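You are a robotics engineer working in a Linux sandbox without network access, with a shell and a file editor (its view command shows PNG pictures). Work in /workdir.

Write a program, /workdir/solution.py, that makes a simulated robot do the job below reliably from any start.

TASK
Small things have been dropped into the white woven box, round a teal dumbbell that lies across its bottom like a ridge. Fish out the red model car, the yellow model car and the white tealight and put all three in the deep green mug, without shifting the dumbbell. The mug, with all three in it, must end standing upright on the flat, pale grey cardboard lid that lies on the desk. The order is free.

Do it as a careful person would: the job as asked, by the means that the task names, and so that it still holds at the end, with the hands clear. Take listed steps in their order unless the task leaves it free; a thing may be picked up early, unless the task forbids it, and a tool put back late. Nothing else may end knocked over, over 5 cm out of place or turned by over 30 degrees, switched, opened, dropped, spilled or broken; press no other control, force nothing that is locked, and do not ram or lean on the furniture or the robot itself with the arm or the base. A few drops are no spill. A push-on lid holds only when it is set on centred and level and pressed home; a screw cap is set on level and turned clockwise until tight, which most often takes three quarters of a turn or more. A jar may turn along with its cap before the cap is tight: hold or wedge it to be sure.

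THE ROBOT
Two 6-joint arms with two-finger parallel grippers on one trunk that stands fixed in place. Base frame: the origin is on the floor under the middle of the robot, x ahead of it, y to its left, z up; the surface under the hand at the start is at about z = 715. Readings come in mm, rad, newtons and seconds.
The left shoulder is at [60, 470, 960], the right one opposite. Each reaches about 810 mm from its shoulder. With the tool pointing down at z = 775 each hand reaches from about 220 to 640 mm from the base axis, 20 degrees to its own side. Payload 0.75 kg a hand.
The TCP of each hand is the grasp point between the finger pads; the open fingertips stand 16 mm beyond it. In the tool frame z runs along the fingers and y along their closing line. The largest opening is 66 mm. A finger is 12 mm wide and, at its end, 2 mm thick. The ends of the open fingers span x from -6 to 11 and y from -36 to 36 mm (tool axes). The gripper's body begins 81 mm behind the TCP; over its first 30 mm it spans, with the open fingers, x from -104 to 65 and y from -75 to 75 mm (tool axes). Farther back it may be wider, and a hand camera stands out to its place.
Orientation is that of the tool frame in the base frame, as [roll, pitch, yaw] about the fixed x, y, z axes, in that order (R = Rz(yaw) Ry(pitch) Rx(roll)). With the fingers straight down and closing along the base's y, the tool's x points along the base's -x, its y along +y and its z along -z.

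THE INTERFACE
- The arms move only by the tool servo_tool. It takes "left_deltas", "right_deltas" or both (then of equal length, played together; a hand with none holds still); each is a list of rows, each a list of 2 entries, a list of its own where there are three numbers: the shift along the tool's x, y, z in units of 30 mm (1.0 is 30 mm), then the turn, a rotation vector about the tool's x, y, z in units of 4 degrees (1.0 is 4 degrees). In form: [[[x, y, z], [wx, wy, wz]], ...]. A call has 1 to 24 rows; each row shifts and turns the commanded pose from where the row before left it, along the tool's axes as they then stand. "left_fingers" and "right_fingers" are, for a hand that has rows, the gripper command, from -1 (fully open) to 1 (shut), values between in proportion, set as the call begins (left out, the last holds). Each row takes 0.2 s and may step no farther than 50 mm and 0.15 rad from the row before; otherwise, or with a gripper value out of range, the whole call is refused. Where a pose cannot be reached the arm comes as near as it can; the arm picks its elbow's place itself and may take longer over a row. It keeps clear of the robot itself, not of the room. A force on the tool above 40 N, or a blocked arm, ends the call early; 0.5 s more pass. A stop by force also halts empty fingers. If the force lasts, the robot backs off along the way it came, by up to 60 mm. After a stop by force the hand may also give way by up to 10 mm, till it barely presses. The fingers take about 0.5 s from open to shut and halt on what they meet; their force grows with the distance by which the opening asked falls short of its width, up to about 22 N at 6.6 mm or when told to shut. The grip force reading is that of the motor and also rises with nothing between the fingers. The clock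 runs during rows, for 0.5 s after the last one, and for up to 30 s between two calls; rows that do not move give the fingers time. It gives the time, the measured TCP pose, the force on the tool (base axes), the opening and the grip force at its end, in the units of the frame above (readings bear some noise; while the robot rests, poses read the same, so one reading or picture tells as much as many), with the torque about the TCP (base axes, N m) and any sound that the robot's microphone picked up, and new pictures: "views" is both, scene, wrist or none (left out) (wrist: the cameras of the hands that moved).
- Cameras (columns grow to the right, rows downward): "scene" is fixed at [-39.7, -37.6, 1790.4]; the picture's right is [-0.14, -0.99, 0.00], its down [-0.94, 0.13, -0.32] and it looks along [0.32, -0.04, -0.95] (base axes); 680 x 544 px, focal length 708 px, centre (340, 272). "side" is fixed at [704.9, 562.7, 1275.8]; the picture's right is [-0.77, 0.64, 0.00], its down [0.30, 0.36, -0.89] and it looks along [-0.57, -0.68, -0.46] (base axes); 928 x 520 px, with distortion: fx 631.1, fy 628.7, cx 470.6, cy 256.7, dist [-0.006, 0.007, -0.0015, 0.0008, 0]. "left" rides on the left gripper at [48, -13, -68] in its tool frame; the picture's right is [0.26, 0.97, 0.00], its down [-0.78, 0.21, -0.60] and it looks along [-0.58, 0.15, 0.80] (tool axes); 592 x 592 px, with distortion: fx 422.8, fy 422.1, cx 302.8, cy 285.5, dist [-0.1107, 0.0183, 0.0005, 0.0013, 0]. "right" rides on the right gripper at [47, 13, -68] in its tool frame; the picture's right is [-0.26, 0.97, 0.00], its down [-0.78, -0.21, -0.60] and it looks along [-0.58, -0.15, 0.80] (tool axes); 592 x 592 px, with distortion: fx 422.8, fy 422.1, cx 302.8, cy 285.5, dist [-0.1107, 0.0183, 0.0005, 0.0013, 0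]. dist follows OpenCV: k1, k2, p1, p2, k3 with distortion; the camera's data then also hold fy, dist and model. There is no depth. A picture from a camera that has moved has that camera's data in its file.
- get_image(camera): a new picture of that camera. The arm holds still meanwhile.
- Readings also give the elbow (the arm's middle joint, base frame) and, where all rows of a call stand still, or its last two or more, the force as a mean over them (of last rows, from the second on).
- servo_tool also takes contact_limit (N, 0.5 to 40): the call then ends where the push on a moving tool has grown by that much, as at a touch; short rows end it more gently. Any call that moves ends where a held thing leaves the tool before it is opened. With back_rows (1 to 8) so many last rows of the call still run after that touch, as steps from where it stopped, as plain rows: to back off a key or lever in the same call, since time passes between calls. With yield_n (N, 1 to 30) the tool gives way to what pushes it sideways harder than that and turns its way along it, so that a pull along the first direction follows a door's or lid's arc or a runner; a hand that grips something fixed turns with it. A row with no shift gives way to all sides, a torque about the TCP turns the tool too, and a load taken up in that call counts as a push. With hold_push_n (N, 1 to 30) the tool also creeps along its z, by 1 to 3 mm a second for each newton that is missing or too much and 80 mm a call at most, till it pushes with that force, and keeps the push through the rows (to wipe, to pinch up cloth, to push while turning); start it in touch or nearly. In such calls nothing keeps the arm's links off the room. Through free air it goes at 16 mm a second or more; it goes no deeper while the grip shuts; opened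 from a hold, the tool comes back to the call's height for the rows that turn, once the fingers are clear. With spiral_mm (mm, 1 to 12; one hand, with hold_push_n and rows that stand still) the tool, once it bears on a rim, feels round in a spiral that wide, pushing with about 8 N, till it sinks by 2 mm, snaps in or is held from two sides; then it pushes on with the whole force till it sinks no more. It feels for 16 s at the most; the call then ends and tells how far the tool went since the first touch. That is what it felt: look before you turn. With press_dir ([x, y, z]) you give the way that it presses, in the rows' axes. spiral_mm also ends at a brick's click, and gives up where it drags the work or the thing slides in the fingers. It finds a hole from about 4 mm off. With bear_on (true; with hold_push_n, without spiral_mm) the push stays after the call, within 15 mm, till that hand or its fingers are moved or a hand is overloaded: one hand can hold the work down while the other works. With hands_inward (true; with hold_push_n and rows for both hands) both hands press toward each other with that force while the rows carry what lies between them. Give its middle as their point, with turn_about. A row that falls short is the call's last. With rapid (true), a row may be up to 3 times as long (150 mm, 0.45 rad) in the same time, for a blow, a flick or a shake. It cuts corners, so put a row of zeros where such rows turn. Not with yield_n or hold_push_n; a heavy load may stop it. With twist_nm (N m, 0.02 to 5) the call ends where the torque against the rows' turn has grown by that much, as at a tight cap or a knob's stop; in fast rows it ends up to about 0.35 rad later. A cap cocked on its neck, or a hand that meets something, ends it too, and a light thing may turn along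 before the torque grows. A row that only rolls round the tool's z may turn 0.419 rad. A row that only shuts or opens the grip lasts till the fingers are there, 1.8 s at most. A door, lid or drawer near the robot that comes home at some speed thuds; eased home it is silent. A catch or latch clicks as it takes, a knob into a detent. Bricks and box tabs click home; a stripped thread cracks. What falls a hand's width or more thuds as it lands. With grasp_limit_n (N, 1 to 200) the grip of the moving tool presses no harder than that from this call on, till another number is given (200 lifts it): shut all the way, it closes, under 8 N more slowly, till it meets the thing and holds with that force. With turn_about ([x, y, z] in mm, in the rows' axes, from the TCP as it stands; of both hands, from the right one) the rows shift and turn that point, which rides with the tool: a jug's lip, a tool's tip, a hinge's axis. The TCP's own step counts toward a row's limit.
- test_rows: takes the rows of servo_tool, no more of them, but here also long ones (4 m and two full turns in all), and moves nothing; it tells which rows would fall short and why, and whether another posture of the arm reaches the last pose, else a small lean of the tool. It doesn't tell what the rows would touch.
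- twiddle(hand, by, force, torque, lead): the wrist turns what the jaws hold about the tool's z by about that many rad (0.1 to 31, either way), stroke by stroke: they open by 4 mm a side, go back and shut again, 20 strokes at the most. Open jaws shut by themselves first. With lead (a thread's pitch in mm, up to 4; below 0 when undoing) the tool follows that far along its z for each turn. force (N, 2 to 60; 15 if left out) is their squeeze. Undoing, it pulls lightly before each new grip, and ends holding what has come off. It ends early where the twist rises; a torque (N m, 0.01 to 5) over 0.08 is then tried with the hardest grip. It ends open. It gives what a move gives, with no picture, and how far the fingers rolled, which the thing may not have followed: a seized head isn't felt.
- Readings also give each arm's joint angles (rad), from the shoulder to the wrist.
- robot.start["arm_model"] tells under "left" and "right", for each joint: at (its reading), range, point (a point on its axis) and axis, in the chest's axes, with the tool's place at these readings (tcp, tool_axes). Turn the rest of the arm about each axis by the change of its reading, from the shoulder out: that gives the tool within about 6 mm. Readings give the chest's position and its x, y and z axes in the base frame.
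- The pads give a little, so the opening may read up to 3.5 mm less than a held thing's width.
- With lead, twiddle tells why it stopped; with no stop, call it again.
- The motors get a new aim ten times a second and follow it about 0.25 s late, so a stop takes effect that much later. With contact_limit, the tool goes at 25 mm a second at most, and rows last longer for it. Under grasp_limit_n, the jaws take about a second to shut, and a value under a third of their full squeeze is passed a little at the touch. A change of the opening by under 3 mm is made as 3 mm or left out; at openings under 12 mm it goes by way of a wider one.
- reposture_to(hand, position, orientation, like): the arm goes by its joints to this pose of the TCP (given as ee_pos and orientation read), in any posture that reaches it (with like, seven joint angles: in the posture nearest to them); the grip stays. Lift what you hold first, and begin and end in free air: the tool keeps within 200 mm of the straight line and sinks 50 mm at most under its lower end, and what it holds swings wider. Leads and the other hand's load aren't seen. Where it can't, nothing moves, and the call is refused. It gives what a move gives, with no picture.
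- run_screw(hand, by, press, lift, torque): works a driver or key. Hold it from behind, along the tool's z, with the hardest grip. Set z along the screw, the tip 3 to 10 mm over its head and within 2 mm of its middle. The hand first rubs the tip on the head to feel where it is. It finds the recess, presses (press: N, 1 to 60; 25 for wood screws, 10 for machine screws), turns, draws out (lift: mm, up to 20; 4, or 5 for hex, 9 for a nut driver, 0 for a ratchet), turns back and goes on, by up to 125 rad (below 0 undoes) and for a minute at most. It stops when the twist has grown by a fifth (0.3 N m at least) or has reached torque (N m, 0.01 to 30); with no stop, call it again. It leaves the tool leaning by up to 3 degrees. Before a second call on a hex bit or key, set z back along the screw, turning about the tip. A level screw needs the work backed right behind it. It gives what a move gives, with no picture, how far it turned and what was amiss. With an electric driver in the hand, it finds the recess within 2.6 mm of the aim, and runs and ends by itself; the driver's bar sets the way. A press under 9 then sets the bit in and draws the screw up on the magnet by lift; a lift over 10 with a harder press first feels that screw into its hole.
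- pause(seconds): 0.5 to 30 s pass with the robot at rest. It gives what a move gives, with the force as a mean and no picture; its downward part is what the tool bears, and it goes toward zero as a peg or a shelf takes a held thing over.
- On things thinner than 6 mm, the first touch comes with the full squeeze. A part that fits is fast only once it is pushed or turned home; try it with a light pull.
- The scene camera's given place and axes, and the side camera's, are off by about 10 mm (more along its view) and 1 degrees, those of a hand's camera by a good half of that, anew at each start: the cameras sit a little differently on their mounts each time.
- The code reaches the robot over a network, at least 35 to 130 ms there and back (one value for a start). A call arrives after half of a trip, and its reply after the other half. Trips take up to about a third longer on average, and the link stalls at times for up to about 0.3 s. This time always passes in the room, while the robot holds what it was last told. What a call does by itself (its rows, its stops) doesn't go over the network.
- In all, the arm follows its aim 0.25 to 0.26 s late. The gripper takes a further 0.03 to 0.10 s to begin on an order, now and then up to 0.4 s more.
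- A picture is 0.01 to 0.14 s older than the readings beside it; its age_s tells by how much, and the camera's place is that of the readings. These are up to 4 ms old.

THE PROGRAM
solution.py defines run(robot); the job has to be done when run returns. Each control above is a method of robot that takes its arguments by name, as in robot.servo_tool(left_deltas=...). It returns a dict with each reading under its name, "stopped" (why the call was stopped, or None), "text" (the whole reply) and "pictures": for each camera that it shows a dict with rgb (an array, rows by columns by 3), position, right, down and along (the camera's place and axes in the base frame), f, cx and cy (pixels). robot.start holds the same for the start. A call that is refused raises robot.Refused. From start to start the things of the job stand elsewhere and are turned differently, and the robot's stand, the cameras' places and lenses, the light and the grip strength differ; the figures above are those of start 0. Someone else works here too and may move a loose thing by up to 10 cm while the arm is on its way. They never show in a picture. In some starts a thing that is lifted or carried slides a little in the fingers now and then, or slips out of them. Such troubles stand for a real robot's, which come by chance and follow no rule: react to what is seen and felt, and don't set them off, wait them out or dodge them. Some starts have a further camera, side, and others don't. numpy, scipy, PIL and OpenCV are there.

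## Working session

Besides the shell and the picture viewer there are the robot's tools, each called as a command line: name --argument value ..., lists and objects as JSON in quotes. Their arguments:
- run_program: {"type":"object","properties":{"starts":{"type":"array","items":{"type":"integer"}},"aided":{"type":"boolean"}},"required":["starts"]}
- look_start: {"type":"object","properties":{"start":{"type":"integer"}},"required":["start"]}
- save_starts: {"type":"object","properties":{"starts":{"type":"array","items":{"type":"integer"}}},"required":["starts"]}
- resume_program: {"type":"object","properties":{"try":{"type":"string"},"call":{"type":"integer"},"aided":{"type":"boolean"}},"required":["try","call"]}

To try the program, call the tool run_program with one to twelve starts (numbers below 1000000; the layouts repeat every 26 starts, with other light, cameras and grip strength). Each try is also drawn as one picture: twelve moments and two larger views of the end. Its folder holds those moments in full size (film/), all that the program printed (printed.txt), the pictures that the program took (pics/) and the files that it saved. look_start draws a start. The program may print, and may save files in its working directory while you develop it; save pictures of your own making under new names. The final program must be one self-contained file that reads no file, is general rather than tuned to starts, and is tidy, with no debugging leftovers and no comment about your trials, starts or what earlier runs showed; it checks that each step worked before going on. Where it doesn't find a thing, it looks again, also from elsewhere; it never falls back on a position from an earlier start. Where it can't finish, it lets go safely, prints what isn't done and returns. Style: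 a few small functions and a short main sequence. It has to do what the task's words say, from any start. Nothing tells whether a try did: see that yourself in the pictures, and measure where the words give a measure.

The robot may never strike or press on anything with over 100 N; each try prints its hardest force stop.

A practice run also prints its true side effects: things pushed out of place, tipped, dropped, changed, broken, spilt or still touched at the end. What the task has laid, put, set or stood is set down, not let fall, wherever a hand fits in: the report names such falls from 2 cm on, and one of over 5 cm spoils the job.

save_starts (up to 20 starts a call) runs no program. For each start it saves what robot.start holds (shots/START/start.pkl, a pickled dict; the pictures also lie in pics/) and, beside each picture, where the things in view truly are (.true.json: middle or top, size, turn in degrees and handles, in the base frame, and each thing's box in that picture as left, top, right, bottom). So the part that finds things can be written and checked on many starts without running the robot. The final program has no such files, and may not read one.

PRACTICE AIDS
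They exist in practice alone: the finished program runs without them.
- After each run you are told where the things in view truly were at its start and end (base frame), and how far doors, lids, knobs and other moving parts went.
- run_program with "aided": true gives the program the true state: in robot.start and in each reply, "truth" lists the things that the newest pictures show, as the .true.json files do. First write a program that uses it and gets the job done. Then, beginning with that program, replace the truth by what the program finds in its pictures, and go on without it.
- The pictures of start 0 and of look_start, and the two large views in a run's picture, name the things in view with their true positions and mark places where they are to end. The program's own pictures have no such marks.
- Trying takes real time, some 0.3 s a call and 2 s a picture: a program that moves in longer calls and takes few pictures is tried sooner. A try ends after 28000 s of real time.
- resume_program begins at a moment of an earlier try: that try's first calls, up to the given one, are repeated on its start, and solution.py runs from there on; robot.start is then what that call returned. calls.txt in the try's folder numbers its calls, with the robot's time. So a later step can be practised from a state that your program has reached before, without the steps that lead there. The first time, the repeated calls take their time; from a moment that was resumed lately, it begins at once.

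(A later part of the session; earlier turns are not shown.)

```bash
cd /workdir && sed -n 1,520p solution.py
```

```text
"""Fish two model cars and a tealight out of the woven box into the mug, and stand the mug on the lid.

Lengths are in mm and angles in degrees; a pose is a 4 x 4 matrix, and most helpers take batches of poses.
"""
import itertools
from functools import cached_property, partial

import cv2
import numpy as np
from scipy.optimize import least_squares
from scipy.spatial.transform import Rotation

DESK = 715.0                                    # height of the desk top
HOVER = 910.0                                   # from this height on, a hand and its load clear the box
UP = np.array([0.0, 0.0, 1.0])
CARS = ("red car", "yellow car")
LOOSE = ("tealight",) + CARS                    # the things to fetch, in this order


class Failed(Exception):
    """A step that could not be done."""


# ---------------------------------------------------------------- geometry

def vec(x=0.0, y=0.0, z=0.0):
    return np.stack(np.broadcast_arrays(x, y, z), -1).astype(float)


def grid(*axes):
    """All combinations of the values, one row each."""
    return np.stack(np.meshgrid(*axes, indexing="ij"), -1).reshape(-1, len(axes)).astype(float)


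def norm(v):
    return np.linalg.norm(v, axis=-1)


def unit(v):
    return v / norm(v)[..., None]


def shift(v):
    v = np.asarray(v, float)
    T = np.tile(np.eye(4), v.shape[:-1] + (1, 1))
    T[..., :3, 3] = v
    return T


def spin(v):
    """The turn by a rotation vector."""
    v = np.asarray(v, float)
    T = shift(0 * v)
    T[..., :3, :3] = Rotation.from_rotvec(v.reshape(-1, 3), degrees=True).as_matrix().reshape(v.shape + (3,))
    return T


def turn(axis, angle):
    return spin(vec(**{axis: angle}))


def at(T):
    return T[..., :3, 3]


def place(T, points):
    return points @ np.swapaxes(T[..., :3, :3], -1, -2) + at(T)[..., None, :]


def bearing(v):
    return np.degrees(np.arctan2(v[..., 1], v[..., 0]))


def angle(cosine):
    return np.degrees(np.arccos(np.clip(cosine, -1, 1)))


def slope(v):
    return 90 - angle(abs(v[..., 2]))


def headings(angles):
    return np.stack([np.cos(np.radians(angles)), np.sin(np.radians(angles))], -1)


def ring(radius, z=0.0, n=24):
    return vec(*radius * headings(np.arange(n) * 360 / n).T, z)


def rectangle(x, y, z, n=10):
    corners = vec((x, -x, -x, x, x), (y, y, -y, -y, y), z)
    return np.concatenate([np.linspace(a, b, n, endpoint=False) for a, b in zip(corners, corners[1:])])


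def in_parts(function, rows, size):
    """Applies the function to a limited number of rows at a time, which saves memory."""
    return np.concatenate([function(part) for part in np.array_split(rows, len(rows) // size + 1)])


def softened(errors, scale):
    """Errors whose squares grow only slowly beyond the scale, so that outliers count little."""
    return scale * np.sign(errors) * np.sqrt(np.log1p((errors / scale) ** 2))


def downward(yaw, lean_x=0.0, lean_y=0.0):
    """Fingers down, turned by yaw, then the top of the hand leant toward the base's x and y."""
    return spin(vec(-np.asarray(lean_y), lean_x)) @ turn("z", yaw) @ turn("y", 180)


inv = np.linalg.inv


# ---------------------------------------------------------------- shapes
# A room is a dict of the poses of the things found so far. Each shape gives the distance from points in its own axes.

def block(*spans):
    """Distance to a block, given as (coordinate, from, to) for each of its axes; negative inside."""
    out = [abs(value - (low + high) / 2) - (high - low) / 2 for value, low, high in spans]
    return np.sqrt(sum(np.maximum(o, 0) ** 2 for o in out)) + np.minimum(np.max(out, 0), 0)


def box_plan(x, y):
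    """Distance outward from the inner face of the box's walls."""
    return block((x, -90, 90), (y, -120, 120)) - 20


def car_shape(x, y, z):
    """Body, cabin and wheels of a car that is either way up."""
    return np.min([block((x, -31, 31), (y, -14, 14), (z, -6, 6)), block((x, -19, 19), (y, -12, 12), (z, -16, 16)),
                   block((abs(x), 13, 25), (y, -15.5, 15.5), (z, -10, 10))], 0)


def dumbbell_shape(x, y, z):
    hexagon = np.maximum(abs(z), 0.866 * abs(y) + 0.5 * abs(z))
    return np.minimum(block((abs(x), 51, 94), (hexagon, -33, 33)), block((x, -60, 60), (np.hypot(y, z), -16, 16)))


def mug_shape(x, y, z):
    return np.minimum(block((np.hypot(x, y), 34, 39), (z, -95, 0)), block((x, 39, 77), (y, -7, 7), (z, -80, -8)))


SHAPES = {
    "box": lambda x, y, z: block((box_plan(x, y), 0, 12), (z, 0, 135)),
    "dumbbell": dumbbell_shape,
    "mug": mug_shape,
    "red car": car_shape,
    "yellow car": car_shape,
    "tealight": lambda x, y, z: block((np.hypot(x, y), -19, 19), (z, -8.5, 8.5)),
}
BULKY = ("box", "dumbbell", "mug")


def local(T, points):
    return np.moveaxis((points - at(T)) @ T[:3, :3], -1, 0)


def gap(room, points, names=BULKY):
    """Distance from the points to the nearest of the named things, or to the plate that the robot stands on."""
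    plate = block(*zip(np.moveaxis(points, -1, 0), (-300, -650, 780), (190, 650, 835)))
    return np.min([plate] + [SHAPES[name](*local(room[name], points)) for name in names if name in room], 0)


def wall_gap(room, points, within):
    """Distance to the box, taken as solid beyond its walls for a hand within it, and else as solid all through."""
    x, y, z = local(room["box"], points)
    return block((box_plan(x, y), *((0, 999) if within else (-999, 12))), (z, -999, 135))


def in_box(room, points):
    return box_plan(*local(room["box"], points)[:2]) < 5


def in_mug(room, points):
    return norm((points - at(room["mug"]))[..., :2]) < 34


def ground(room, points):
    """Height of what lies under the points: the desk, the lid, or the bottom of the box or the mug."""
    height = DESK + 8.0 * in_box(room, points) if "box" in room else np.full(points.shape[:-1], DESK)
    if "lid" in room:
        x, y, _ = local(room["lid"], points)
        height = height + 13.0 * ((abs(x) < 86) & (abs(y) < 101))
    if "mug" in room:
        height = np.where(in_mug(room, points), room["mug"][2, 3] - 87, height)
    return height


FINGERTIP = np.array([2.7, 0.0, 16.5])          # the point midway between the fingers' ends, in the tool's axes


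def finger(heights):
    """Points round the +y finger at these heights over its tip, in the tool's axes, with the gripper shut."""
    h, across, outer = grid(heights, (-1, 0, 1), (0, 1)).T
    return FINGERTIP + vec(across * np.minimum(5.5 + 0.34 * h, 28), 0.04 * h + outer * np.minimum(2 + 0.42 * h, 24), -h)


# ---------------------------------------------------------------- the arms

JOINT_RANGE = np.array([(-120, 11, 36, -100, 15, -168), (120, 150, 150, 100, 122, 168)])
LAG_RANGE = np.array([(-1, -1.4, -2.5, -1.5, -1.5, -1.5), (1, 4, 1.5, 1.5, 1.5, 1.5)])
BACKLASH = np.array([0.15, 2.0, 0.7, 0, 0, 0])  # by how much friction changes a joint's lag when it turns back
STILL = [[0, 0, 0], [0, 0, 0]]


def rows_between(a, b):
    """The rows for servo_tool that lead from one pose to another."""
    way, twist = at(b) - at(a), Rotation.from_matrix(a[:3, :3].T @ b[:3, :3]).as_rotvec(degrees=True)
    parts = int(max(norm(twist) / 8, norm(way) / 48)) + 1
    axes = (a @ spin(np.outer(np.arange(parts) / parts, twist)))[:, :3, :3]
    return [[step.tolist(), (twist / 4 / parts).tolist()] for step in way @ axes / 30 / parts]


def lifted(pose):
    return shift(vec(z=np.maximum(HOVER - pose[..., 2, 3], 0))) @ pose


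class Arm:
    """One arm with its hand camera. All its poses are corrected by the calibration."""

    def __init__(self, robot, side):
        self.robot, self.side, self.reply = robot, side, robot.start
        model = robot.start["arm_model"][side]
        shoulder, elbow, wrist = np.array(model["point"])[[1, 3, 5]]
        self.shoulder = shoulder + robot.start["chest position"]
        self.links = norm(np.diff([shoulder, elbow, wrist, model["tcp"]], axis=0))
        self.mount = self.nominal_mount = inv(self.reading) @ camera_pose(robot.start["pictures"][side])
        self.offsets, self.parked, self.other = np.zeros(6), False, None
        self.taken = None                       # the pose and opening from which the fingers were shut
        self.start_anew()

    def start_anew(self):
        self.sent = self.reading                # the last commanded pose
        self.ways = np.zeros(6)                 # the way that each joint last turned

    def joints(self, T):
        """Heading, rise of the upper arm, bend of the elbow, and roll, pitch, roll of the wrist."""
        upper, fore, hand = self.links
        wrist = at(T) - hand * T[..., :3, 2] - self.shoulder
        span = np.minimum(norm(wrist), upper + fore)
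        rise = np.degrees(np.arcsin(wrist[..., 2] / norm(wrist)))
        above, below = (angle((a * a + span ** 2 - b * b) / (2 * a * span)) for a, b in ((upper, fore), (fore, upper)))
        rest = turn("y", rise - below) @ turn("z", -bearing(wrist)) @ T @ turn("y", -90)
        angles = Rotation.from_matrix(rest[..., :3, :3].reshape(-1, 3, 3)).as_euler("XYX", degrees=True)
        return np.concatenate([vec(bearing(wrist), rise + above, above + below), angles.reshape(wrist.shape)], -1)

    def forward(self, q):
        upper, fore, hand = (shift(vec(length)) for length in self.links)
        heading, rise, bend, roll, pitch, twist = np.moveaxis(q, -1, 0)
        return (shift(self.shoulder) @ turn("z", heading) @ turn("y", -rise) @ upper @ turn("y", bend) @ fore
                @ turn("x", roll) @ turn("y", pitch) @ turn("x", twist) @ hand @ turn("y", 90))

    def spare(self, T):
        """How far the joints stay from their limits; below zero the pose is out of reach."""
        q = self.joints(T) - self.offsets
        return np.minimum(q - JOINT_RANGE[0], JOINT_RANGE[1] - q).min(-1)

    @property
    def reading(self):
        T = shift(self.reply[self.side + "_ee_pos"])
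        T[:3, :3] = Rotation.from_euler("xyz", self.reply[self.side + "_orientation"]).as_matrix()
        return T

    @property
    def pose(self):
        return self.forward(self.joints(self.reading) + self.offsets)

    @property
    def opening(self):
        return self.reply[self.side + "_gripper_width"]

    @property
    def holds(self):
        return self.taken is not None and self.opening > 1.5

    def path(self, start, goal, step=40.0):
        """Poses along a straight line; the hand turns the way that keeps the wrist off its limits."""
        q0, q1 = self.joints(start), self.joints(goal)
        count = int(max(norm(at(goal) - at(start)) / step, abs(q1 - q0).sum() / 12)) + 1
        part = np.linspace(0, 1, count + 1)[:, None]
        poses = self.forward(q0 + part * (q1 - q0))
        poses[:, :3, 3] = at(start) + part * (at(goal) - at(start))
        return poses

    def play(self, rows, **more):
        for k in range(0, len(rows), 24):
            self.reply = self.robot.servo_tool(**{self.side + "_deltas": rows[k:k + 24]}, **more)
            if self.reply["stopped"]:
                self.start_anew()
                return False
        return True

    def move(self, goal, step=40.0):
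        """One move to the goal that allows for the joints' lag. False if it was stopped."""
        q = self.joints(self.path(self.pose, goal, step)) - self.offsets
        ways = np.where(abs(q[-1] - q[-2]) > 0.1, np.sign(q[-1] - q[-2]), self.ways)
        lag = self.joints(self.sent) - self.joints(self.reading) + BACKLASH * (ways - self.ways) / 2
        poses = self.forward(q + np.clip(lag, *LAG_RANGE))
        poses[0] = self.sent
        self.sent, self.ways = poses[-1], ways
        return self.play([row for a, b in zip(poses, poses[1:]) for row in rows_between(a, b)])

    def reach(self, goal, step=40.0, within=1.3):
        """Moves, and makes up for what the soft joints fall short. False if stopped or held up."""
        miss = np.inf
        for _ in range(4):
            if not self.move(goal, step):
                return False
            before, miss = miss, norm((at(goal) - at(self.pose)) * (1, 1, 0.5))
            if miss < within or miss > max(0.8 * before, within + 3):
                break
        return miss < within + 3

    def travel(self, goal):
        """Rises clear of everything on the desk and goes to a pose up there, with the other arm out of the way."""
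        if not self.other.parked:
            self.other.park()
        self.parked = False
        return self.rise() and self.move(goal)

    def rise(self):
        pose = self.pose
        return pose[2, 3] > HOVER - 15 or self.reach(lifted(pose), 25, within=8)

    def park(self):
        self.rise()
        self.parked = self.move(shift([300, self.shoulder[1], 1000]) @ downward(0))

    def grip(self, opening):
        self.taken = (self.pose, self.opening) if opening == 0 else None
        self.play([STILL] * 5, **{self.side + "_fingers": float(np.clip(1 - opening / 33, -1, 1))})

    def settle(self, goal):
        """Comes down to the goal in short steps, or till what the hand holds stands on something."""
        self.move(shift(10 * UP) @ goal, 8)
        for height in (5, 1, -3):
            if not self.move(shift(height * UP) @ goal, 4) or self.pose[2, 3] > goal[2, 3] + height + 4:
                break

    def withdraw(self):
        """Sets anything that the hand still holds down where it was taken, then rises and opens."""
        if self.holds:
            pose, opening = self.taken
            over = lifted(pose)
            if self.travel(over) and self.reach(over, within=3) and self.reach(shift(30 * UP) @ pose, 25):
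                self.settle(shift(3 * UP) @ pose)
            self.grip(opening)
        self.rise()
        self.grip(66)

    def drag(self, touch, way):
        """Presses lightly down and draws along what the fingertips meet at the pose of the touch, for as long as
        they stay on top of it. Then rises."""
        axes, rows, lowest = self.pose[:3, :3], [STILL] * 12, touch[2, 3] - 13
        for _ in range(4):
            pressed = self.play(rows, hold_push_n=3, press_dir=(-UP @ axes).tolist())
            if not (pressed and lowest < self.pose[2, 3] < touch[2, 3] + 6):
                break
            lowest = max(lowest, self.pose[2, 3] - 9)
            rows = [STILL] * 6 + [[(way @ axes / 30 / 18).tolist(), [0, 0, 0]]] * 6
        self.start_anew()
        self.rise()
        self.stay()

    def stay(self):
        """Makes the measured pose the commanded one, which pressing has shifted by an unknown amount."""
        position, orientation, like = (self.reply[self.side + k] for k in ("_ee_pos", "_orientation", "_joint angles"))
        self.start_anew()
        self.reply = self.robot.reposture_to(hand=self.side, position=position, orientation=orientation, like=like)

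    def look(self):
        return View(self.robot.get_image(camera=self.side)["pictures"][self.side], self)


# ---------------------------------------------------------------- pictures

COLOURS = {"red car": (-14, 13, 0.3), "yellow car": (34, 58, 0.4), "dumbbell": (155, 190, 0.28), "mug": (75, 145, 0.2)}


def camera_pose(picture):
    T = shift(picture["position"])
    T[:3, :3] = Rotation.from_matrix(np.array([picture[k] for k in ("right", "down", "along")]).T).as_matrix()
    return T


class View:
    """A picture without its lens distortion, and where it was taken from."""

    def __init__(self, picture, arm=None):
        f, distortion = picture["f"], np.array(picture.get("dist", np.zeros(5)))
        self.K = np.array([[f, 0, picture["cx"]], [0, picture.get("fy", f), picture["cy"]], [0, 0, 1]])
        self.rgb = cv2.undistort(np.ascontiguousarray(picture["rgb"]), self.K, distortion)
        self.pose, self.arm = camera_pose(picture), arm
        if arm:
            self.side, self.joints, self.opening = arm.side, arm.joints(arm.reading), arm.opening
            self.pose = arm.pose @ arm.mount

    def project(self, points):
        p = (points - at(self.pose)) @ (self.pose[:3, :3] @ self.K.T)
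        return p[..., :2] / np.maximum(p[..., 2:], 1.0)

    def scale(self, points):
        """Pixels to the mm at the points."""
        return self.K[0, 0] / np.maximum((points - at(self.pose)) @ self.pose[:3, 2], 20)

    def rays(self, pixels):
        """Unit directions of pixels in the camera's own axes."""
        return unit(vec(pixels[..., 0], pixels[..., 1], 1) @ inv(self.K).T)

    def lift(self, pixels, z):
        """The points at height z that the pixels show."""
        d = self.rays(np.asarray(pixels, float)) @ self.pose[:3, :3].T
        return at(self.pose) + d * (z - self.pose[2, 3]) / np.minimum(d[..., 2:], -1e-3)

    def sample(self, image, pixels):
        column, row = (np.clip(pixels[..., k] + 0.5, 0, image.shape[1 - k] - 1).astype(int) for k in (0, 1))
        return image[row, column]

    @cached_property
    def clear(self):
        """The part of the picture that is neither its border nor a finger."""
        image = np.zeros(self.rgb.shape[:2], bool)
        image[5:-5, 5:-5] = True
        for side in (-1, 1) if self.arm else ():
            image &= ~self.covered_by((finger((0, 50, 62)) + (0, self.opening / 2, 0)) * (1, side, 1))
        return image

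    def covered_by(self, corners):
        """The part of the picture that a solid covers, given in the tool's axes."""
        image = np.zeros(self.rgb.shape[:2], np.uint8)
        pixels = self.project(place(self.pose @ inv(self.arm.mount), corners))
        cv2.fillConvexPoly(image, cv2.convexHull(np.clip(pixels, -9000, 9000).astype(np.int32)), 1)
        return cv2.dilate(image, np.ones((5, 5))) > 0

    def shows(self, room, points, skip=None):
        """Whether the points are in the picture with nothing bulky in front of them."""
        return self.sample(self.clear, self.project(points)) & in_sight(room, points, at(self.pose), skip)

    @cached_property
    def hsv(self):
        """Hue, saturation and brightness, once the colour cast is taken out."""
        rgb = cv2.GaussianBlur(self.rgb.astype(np.float32), (0, 0), 0.7)
        dim = rgb.min(2)
        white = np.median(rgb[dim >= np.percentile(dim, 70)], 0)
        return np.moveaxis(cv2.cvtColor(rgb / white, cv2.COLOR_RGB2HSV), -1, 0)

    def mask(self, name):
        low, high, vivid = COLOURS[name]
        hue, saturation, value = self.hsv
        return ((hue - low) % 360 < high - low) & (saturation > vivid) & (saturation * value > 0.05)

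    @cached_property
    def coloured(self):
        return np.any([self.mask(name) for name in COLOURS if name != "mug"], 0)

    def patches(self, name):
        """The pixels of each patch that has a thing's colour, largest first."""
        mask = self.mask(name)
        labels = cv2.connectedComponents(cv2.dilate(mask.astype(np.uint8), np.ones((3, 3))))[1][mask]
        pixels, counts = np.argwhere(mask)[:, ::-1].astype(float), np.bincount(labels)
        return [pixels[labels == k] for k in np.argsort(-counts)[:30] if counts[k] > 15]

    @cached_property
    def edges(self):
        """The way across the edge at each pixel, as a doubled angle; of length 1 where it stands out of the grain."""
        image = cv2.GaussianBlur(np.log(self.rgb.astype(np.float32).sum(2) + 60), (0, 0), 0.8)
        slope = cv2.Scharr(image, -1, 1, 0) + 1j * cv2.Scharr(image, -1, 0, 1)
        field = slope ** 2 / (abs(slope) ** 2 + (3 * np.percentile(abs(slope[self.clear]), 30)) ** 2 + 0.01)
        return np.dstack([field.real, field.imag]) * self.clear[..., None]


def in_sight(room, points, eyes, skip=None):
    """Whether nothing bulky stands between the points and the eyes."""
    way = eyes - points
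    steps = np.arange(8.0, 200, 6).reshape((-1,) + (1,) * way.ndim)
    line = points + way * np.minimum(steps / norm(way)[..., None], 1)
    return gap(room, line, [name for name in BULKY if name != skip]).min(0) > 1.5


# ---------------------------------------------------------------- calibration

def match_features(views):
    """Pairs of like spots in different views: the two views' numbers and the two rays."""
    found, pairs = [], []
    sift = cv2.SIFT_create(1500, contrastThreshold=0.02, enable_precise_upscale=True)
    for view in views:
        grey = cv2.createCLAHE(2, (4, 4)).apply(cv2.cvtColor(view.rgb, cv2.COLOR_RGB2GRAY))
        spots, looks = sift.detectAndCompute(grey, None)
        found.append((cv2.KeyPoint_convert(spots).astype(float), np.sqrt(looks / looks.sum(1, keepdims=True))))
    for i, j in itertools.combinations(range(len(views)), 2):
        gaps = 2 - 2 * found[i][1] @ found[j][1].T
        rows, best = np.arange(len(gaps)), gaps.argmin(1)
        least = gaps[rows, best]
        gaps[rows, best] = 2
        rival = np.minimum(gaps.min(1), gaps.min(0)[best])
        a, b = found[i][0], found[j][0][best]
        good = (least < 0.6 * rival) & (norm(a - b) > 3)
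        pairs.append((np.full(good.sum(), i), np.full(good.sum(), j), views[i].rays(a[good]), views[j].rays(b[good])))
    return [np.concatenate(column) for column in zip(*pairs)]


def intersect(cameras, pairs):
    """For each pair of rays, by how many pixels they miss each other, and where they meet."""
    i, j, a, b = pairs
    a, b = np.einsum("nij,nj->ni", cameras[i, :3, :3], a), np.einsum("nij,nj->ni", cameras[j, :3, :3], b)
    base = at(cameras[j]) - at(cameras[i])
    na, nb, across = np.cross(base, a), np.cross(base, b), np.cross(a, b)
    depth = (nb * across).sum(1) / (across ** 2).sum(1)
    return 420 * (na * b).sum(1) / np.hypot(norm(na), norm(nb)), at(cameras[i]) + a * depth[:, None]


TIP_WAYS = headings(np.array([[-70, -55, -40, -25, -10], [-110, -125, -140, -155, -170]]))


def fingertip_reach(views):
    """How far each finger, the dark shape that all views share, reaches into the picture in several directions."""
    bright = np.percentile([view.rgb.max(2) for view in views], 80, axis=0)
    dark = cv2.morphologyEx((bright < 0.62 * np.median(bright[:200])).astype(np.uint8), cv2.MORPH_OPEN, np.ones((3, 3)))
    _, labels = cv2.connectedComponents(dark)
    height, width = dark.shape
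    reach = []
```

run_program --starts '[177,178,179,180]'

```text
start 177: the program ran to its end; ended at 409 s after 239 calls; force stops 0; side effects: none; picture: runs/021_start177/film.png
truly, at the start (base frame, mm): model car middle [380.0, 230.0, 738.0], turned -90.0 degrees; mug middle [418.0, -111.0, 762.0], turned -160.0 degrees; model car middle [340.0, 70.0, 738.0], turned -90.0 degrees; tealight middle [420.0, 70.0, 731.0], turned -90.0 degrees; box lid middle [335.0, -367.0, 721.0], turned 72.0 degrees; dumbbell middle [380.0, 150.0, 756.0], turned 0.0 degrees; woven box middle [380.0, 150.0, 782.0], turned -90.0 degrees; model car rear wheels middle [340.0, 89.0, 729.0], turned to -0.0 degrees (shut 0.0, open 360.0); model car front wheels middle [340.0, 51.0, 729.0], turned to -0.0 degrees (shut 0.0, open 360.0); model car front wheels middle [380.0, 211.0, 729.0], turned to -0.0 degrees (shut 0.0, open 360.0); model car rear wheels middle [380.0, 249.0, 729.0], turned to -0.0 degrees (shut 0.0, open 360.0); start key middle [557.0, -95.0, 751.0], slid to -0.0 (shut 0.0, open 2.0); timer dial middle [574.0, -16.0, 759.0], turned to 0.0 degrees (shut 0.0, open 270.0); stretch timer middle [570.0, -50.0, 733.0], turned -90.0 degrees; massage ball middle [610.0, 140.0, 752.0], turned -90.0 degrees; hourglass middle [685.0, -155.0, 777.0], turned -90.0 degrees
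truly, at the end (base frame, mm): model car middle [323.0, -376.0, 786.0], turned -39.0 degrees; mug middle [317.0, -369.0, 775.0], turned -161.0 degrees; model car middle [341.0, -346.0, 783.0], turned 170.0 degrees; tealight middle [323.0, -368.0, 743.0], turned 177.0 degrees; box lid middle [335.0, -367.0, 721.0], turned 72.0 degrees; dumbbell middle [380.0, 150.0, 756.0], turned 0.0 degrees; model car front wheels middle [338.0, -376.0, 801.0], turned to -376.4 degrees (shut 0.0, open 360.0); model car rear wheels middle [349.0, -354.0, 801.0], turned to -41.6 degrees (shut 0.0, open 360.0); model car rear wheels middle [321.0, -363.0, 770.0], turned to -144.6 degrees (shut 0.0, open 360.0); woven box middle [380.0, 150.0, 782.0], turned -90.0 degrees; dumbbell middle [630.0, 450.0, 741.0], turned -6.0 degrees; left pedal middle [670.0, -638.0, 896.0], turned to -0.0 degrees (shut 0.0, open 360.0); dumbbell middle [640.0, 350.0, 741.0], turned 5.0 degrees
truly, parts that move: model car rear wheels turns from 0 (shut) to 360 (open) degrees: -0 at the start, -0 to -0 on the way, -0 at the end; model car front wheels turns from 0 (shut) to 360 (open) degrees: -0 at the start, -0 to -0 on the way, -0 at the end; model car front wheels turns from 0 (shut) to 360 (open) degrees: -0 at the start, -0 to -0 on the way, 0 at the end; model car rear wheels turns from 0 (shut) to 360 (open) degrees: -0 at the start, -0 to -0 on the way, 0 at the end; start key slides from 0 (shut) to 2 (open) mm: -0 at the start, -0 to -0 on the way, -0 at the end; timer dial turns from 0 (shut) to 270 (open) degrees: 0 at the start, 0 to 0 on the way, 0 at the end; model car rear wheels turns from 0 (shut) to 360 (open) degrees: -0 at the start, -44.5 to 17.8 on the way, 5.2 at the end; model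 car front wheels turns from 0 (shut) to 360 (open) degrees: -0 at the start, -377.3 to 56.3 on the way, -376.4 at the end

start 178: the program ran to its end; ended at 406 s after 233 calls; force stops 0; side effects: none; picture: runs/021_start178/film.png
truly, at the start (base frame, mm): model car middle [380.0, 280.0, 738.0], turned -90.0 degrees; mug middle [335.0, -70.0, 762.0], turned -24.0 degrees; model car middle [340.0, 120.0, 738.0], turned -90.0 degrees; tealight middle [420.0, 120.0, 731.0], turned -90.0 degrees; box lid middle [334.0, -308.0, 721.0], turned -51.0 degrees; dumbbell middle [380.0, 200.0, 756.0], turned 0.0 degrees; woven box middle [380.0, 200.0, 782.0], turned -90.0 degrees; model car rear wheels middle [340.0, 139.0, 729.0], turned to -0.0 degrees (shut 0.0, open 360.0); model car front wheels middle [340.0, 101.0, 729.0], turned to -0.0 degrees (shut 0.0, open 360.0); model car front wheels middle [380.0, 261.0, 729.0], turned to -0.0 degrees (shut 0.0, open 360.0); model car rear wheels middle [380.0, 299.0, 729.0], turned to -0.0 degrees (shut 0.0, open 360.0); start key middle [557.0, -45.0, 751.0], slid to -0.0 (shut 0.0, open 2.0); timer dial middle [575.0, 35.0, 759.0], turned to 0.0 degrees (shut 0.0, open 270.0); stretch timer middle [570.0, 0.0, 733.0], turned -90.0 degrees; massage ball middle [610.0, 190.0, 752.0], turned -90.0 degrees; massage ball middle [610.0, 270.0, 752.0], turned -90.0 degrees
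truly, at the end (base frame, mm): model car middle [328.0, -308.0, 789.0], turned -46.0 degrees; mug middle [354.0, -311.0, 775.0], turned -24.0 degrees; model car middle [341.0, -297.0, 764.0], turned 131.0 degrees; tealight middle [334.0, -317.0, 743.0], turned -100.0 degrees; box lid middle [334.0, -308.0, 721.0], turned -51.0 degrees; dumbbell middle [380.0, 200.0, 756.0], turned 0.0 degrees; model car front wheels middle [346.0, -318.0, 793.0], turned to 2.5 degrees (shut 0.0, open 360.0); model car rear wheels middle [351.0, -315.0, 767.0], turned to 6.0 degrees (shut 0.0, open 360.0); model car rear wheels middle [323.0, -295.0, 772.0], turned to 27.8 degrees (shut 0.0, open 360.0); model car front wheels middle [330.0, -290.0, 748.0], turned to 86.7 degrees (shut 0.0, open 360.0); woven box middle [380.0, 200.0, 782.0], turned -90.0 degrees; left pedal middle [670.0, -588.0, 896.0], turned to -0.0 degrees (shut 0.0, open 360.0); dumbbell middle [630.0, 500.0, 741.0], turned -6.0 degrees; dumbbell middle [640.0, 400.0, 741.0], turned 5.0 degrees; massage ball middle [610.0, 270.0, 752.0], turned -90.0 degrees
truly, parts that move: model car rear wheels turns from 0 (shut) to 360 (open) degrees: -0 at the start, -0 to -0 on the way, 0 at the end; model car front wheels turns from 0 (shut) to 360 (open) degrees: -0 at the start, -0 to -0 on the way, 0 at the end; model car front wheels turns from 0 (shut) to 360 (open) degrees: -0 at the start, -0 to -0 on the way, 0 at the end; model car rear wheels turns from 0 (shut) to 360 (open) degrees: -0 at the start, -0 to -0 on the way, 0 at the end; start key slides from 0 (shut) to 2 (open) mm: -0 at the start, -0 to -0 on the way, -0 at the end; timer dial turns from 0 (shut) to 270 (open) degrees: 0 at the start, 0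 to 0 on the way, 0 at the end; model car front wheels turns from 0 (shut) to 360 (open) degrees: -0 at the start, -0 to 86.5 on the way, 2.5 at the end; left pedal turns from 0 (shut) to 360 (open) degrees: -0 at the start, -0 to -0 on the way, -0 at the end

start 179: the program ran to its end; ended at 369 s after 220 calls; force stops 0; side effects: none; picture: runs/021_start179/film.png
truly, at the start (base frame, mm): model car middle [380.0, 180.0, 738.0], turned -90.0 degrees; mug middle [300.0, -129.0, 762.0], turned 94.0 degrees; model car middle [340.0, 20.0, 738.0], turned -90.0 degrees; tealight middle [420.0, 20.0, 731.0], turned -90.0 degrees; box lid middle [335.0, -352.0, 721.0], turned -21.0 degrees; dumbbell middle [380.0, 100.0, 756.0], turned 0.0 degrees; woven box middle [380.0, 100.0, 782.0], turned -90.0 degrees; start key middle [557.0, -145.0, 751.0], slid to -0.0 (shut 0.0, open 2.0); model car rear wheels middle [340.0, 39.0, 729.0], turned to -0.0 degrees (shut 0.0, open 360.0); model car front wheels middle [340.0, 1.0, 729.0], turned to -0.0 degrees (shut 0.0, open 360.0); model car front wheels middle [380.0, 161.0, 729.0], turned to -0.0 degrees (shut 0.0, open 360.0); timer dial middle [575.0, -65.0, 759.0], turned to 0.0 degrees (shut 0.0, open 270.0); stretch timer middle [570.0, -100.0, 733.0], turned -90.0 degrees; model car rear wheels middle [380.0, 199.0, 729.0], turned to -0.0 degrees (shut 0.0, open 360.0); hourglass middle [685.0, -205.0, 777.0], turned -90.0 degrees
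truly, at the end (base frame, mm): model car middle [337.0, -351.0, 793.0], turned -104.0 degrees; mug middle [335.0, -337.0, 775.0], turned 96.0 degrees; model car middle [337.0, -350.0, 765.0], turned 76.0 degrees; tealight middle [334.0, -368.0, 750.0], turned -145.0 degrees; box lid middle [335.0, -352.0, 721.0], turned -21.0 degrees; dumbbell middle [380.0, 100.0, 756.0], turned 0.0 degrees; model car front wheels middle [332.0, -372.0, 793.0], turned to 3.8 degrees (shut 0.0, open 360.0); model car rear wheels middle [332.0, -370.0, 768.0], turned to 53.5 degrees (shut 0.0, open 360.0); model car rear wheels middle [341.0, -338.0, 777.0], turned to -144.0 degrees (shut 0.0, open 360.0); model car front wheels middle [340.0, -340.0, 746.0], turned to 284.2 degrees (shut 0.0, open 360.0); left pedal middle [670.0, -688.0, 896.0], turned to -0.0 degrees (shut 0.0, open 360.0); dumbbell middle [630.0, 400.0, 741.0], turned -6.0 degrees; face cloth middle [661.0, -421.0, 718.0], its own corners [[506.0, -263.0, 718.0], [503.0, -565.0, 718.0], [807.0, -573.0, 718.0], [809.0, -271.0, 718.0]], 100% lying open
truly, parts that move: start key slides from 0 (shut) to 2 (open) mm: -0 at the start, -0 to -0 on the way, -0 at the end; model car rear wheels turns from 0 (shut) to 360 (open) degrees: -0 at the start, -0 to -0 on the way, 0 at the end; model car front wheels turns from 0 (shut) to 360 (open) degrees: -0 at the start, -0 to -0 on the way, 0 at the end; model car front wheels turns from 0 (shut) to 360 (open) degrees: -0 at the start, -0 to -0 on the way, 0 at the end; timer dial turns from 0 (shut) to 270 (open) degrees: 0 at the start, 0 to 0 on the way, 0 at the end; model car rear wheels turns from 0 (shut) to 360 (open) degrees: -0 at the start, -0 to -0 on the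 way, 0 at the end; model car rear wheels turns from 0 (shut) to 360 (open) degrees: -0 at the start, -0 to 52.6 on the way, 52.6 at the end; model car front wheels turns from 0 (shut) to 360 (open) degrees: -0 at the start, -0 to 284.2 on the way, 284.2 at the end

start 180: the program ran to its end; ended at 393 s after 252 calls; force stops 0; side effects: none; picture: runs/021_start180/film.png
truly, at the start (base frame, mm): model car middle [330.0, 230.0, 738.0], turned -90.0 degrees; mug middle [323.0, -59.0, 762.0], turned 6.0 degrees; model car middle [290.0, 70.0, 738.0], turned -90.0 degrees; tealight middle [370.0, 70.0, 731.0], turned -90.0 degrees; box lid middle [323.0, -398.0, 721.0], turned 90.0 degrees; dumbbell middle [330.0, 150.0, 756.0], turned 0.0 degrees; woven box middle [330.0, 150.0, 782.0], turned -90.0 degrees; model car rear wheels middle [290.0, 89.0, 729.0], turned to -0.0 degrees (shut 0.0, open 360.0); model car front wheels middle [290.0, 51.0, 729.0], turned to -0.0 degrees (shut 0.0, open 360.0); model car front wheels middle [330.0, 211.0, 729.0], turned to -0.0 degrees (shut 0.0, open 360.0); model car rear wheels middle [330.0, 249.0, 729.0], turned to -0.0 degrees (shut 0.0, open 360.0); timer dial middle [525.0, -15.0, 759.0], turned to 0.0 degrees (shut 0.0, open 270.0); massage ball middle [560.0, 140.0, 752.0], turned -90.0 degrees; massage ball middle [560.0, 220.0, 752.0], turned -90.0 degrees; stretch timer middle [520.0, -50.0, 733.0], turned -90.0 degrees; ball tray middle [560.0, 180.0, 730.0], turned -90.0 degrees
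truly, at the end (base frame, mm): model car middle [343.0, -390.0, 783.0], turned -23.0 degrees; mug middle [344.0, -389.0, 775.0], turned 10.0 degrees; model car middle [314.0, -397.0, 783.0], turned 84.0 degrees; tealight middle [325.0, -387.0, 743.0], turned -96.0 degrees; box lid middle [323.0, -398.0, 721.0], turned 90.0 degrees; dumbbell middle [330.0, 150.0, 756.0], turned 0.0 degrees; model car rear wheels middle [323.0, -399.0, 802.0], turned to 29.7 degrees (shut 0.0, open 360.0); model car front wheels middle [334.0, -389.0, 802.0], turned to -35.8 degrees (shut 0.0, open 360.0); model car front wheels middle [323.0, -399.0, 764.0], turned to -188.2 degrees (shut 0.0, open 360.0); model car rear wheels middle [334.0, -389.0, 764.0], turned to 10.5 degrees (shut 0.0, open 360.0); left pedal middle [620.0, -638.0, 896.0], turned to -0.0 degrees (shut 0.0, open 360.0); dumbbell middle [580.0, 450.0, 741.0], turned -6.0 degrees; woven box middle [330.0, 150.0, 782.0], turned -90.0 degrees; dumbbell middle [590.0, 350.0, 741.0], turned 5.0 degrees; face cloth middle [611.0, -371.0, 718.0], its own corners [[456.0, -213.0, 718.0], [453.0, -515.0, 718.0], [757.0, -523.0, 718.0], [759.0, -221.0, 718.0]], 100% lying open; massage ball middle [560.0, 220.0, 752.0], turned -90.0 degrees
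truly, parts that move: model car rear wheels turns from 0 (shut) to 360 (open) degrees: -0 at the start, -0 to -0 on the way, 0 at the end; model car front wheels turns from 0 (shut) to 360 (open) degrees: -0 at the start, -0 to -0 on the way, 0 at the end; model car front wheels turns from 0 (shut) to 360 (open) degrees: -0 at the start, -0 to -0 on the way, 0 at the end; model car rear wheels turns from 0 (shut) to 360 (open) degrees: -0 at the start, -0 to -0 on the way, 0 at the end; timer dial turns from 0 (shut) to 270 (open) degrees: 0 at the start, 0 to 0 on the way, 0 at the end; start key slides from 0 (shut) to 2 (open) mm: -0 at the start, -0 to -0 on the way, -0 at the end; model car rear wheels turns from 0 (shut) to 360 (open) degrees: -0 at the start, -0 to 32.8 on the way, 32.8 at the end; model car front wheels turns from 0 (shut) to 360 (open) degrees: -0 at the start, -42.4 to -0 on the way, -42.4 at the end
```

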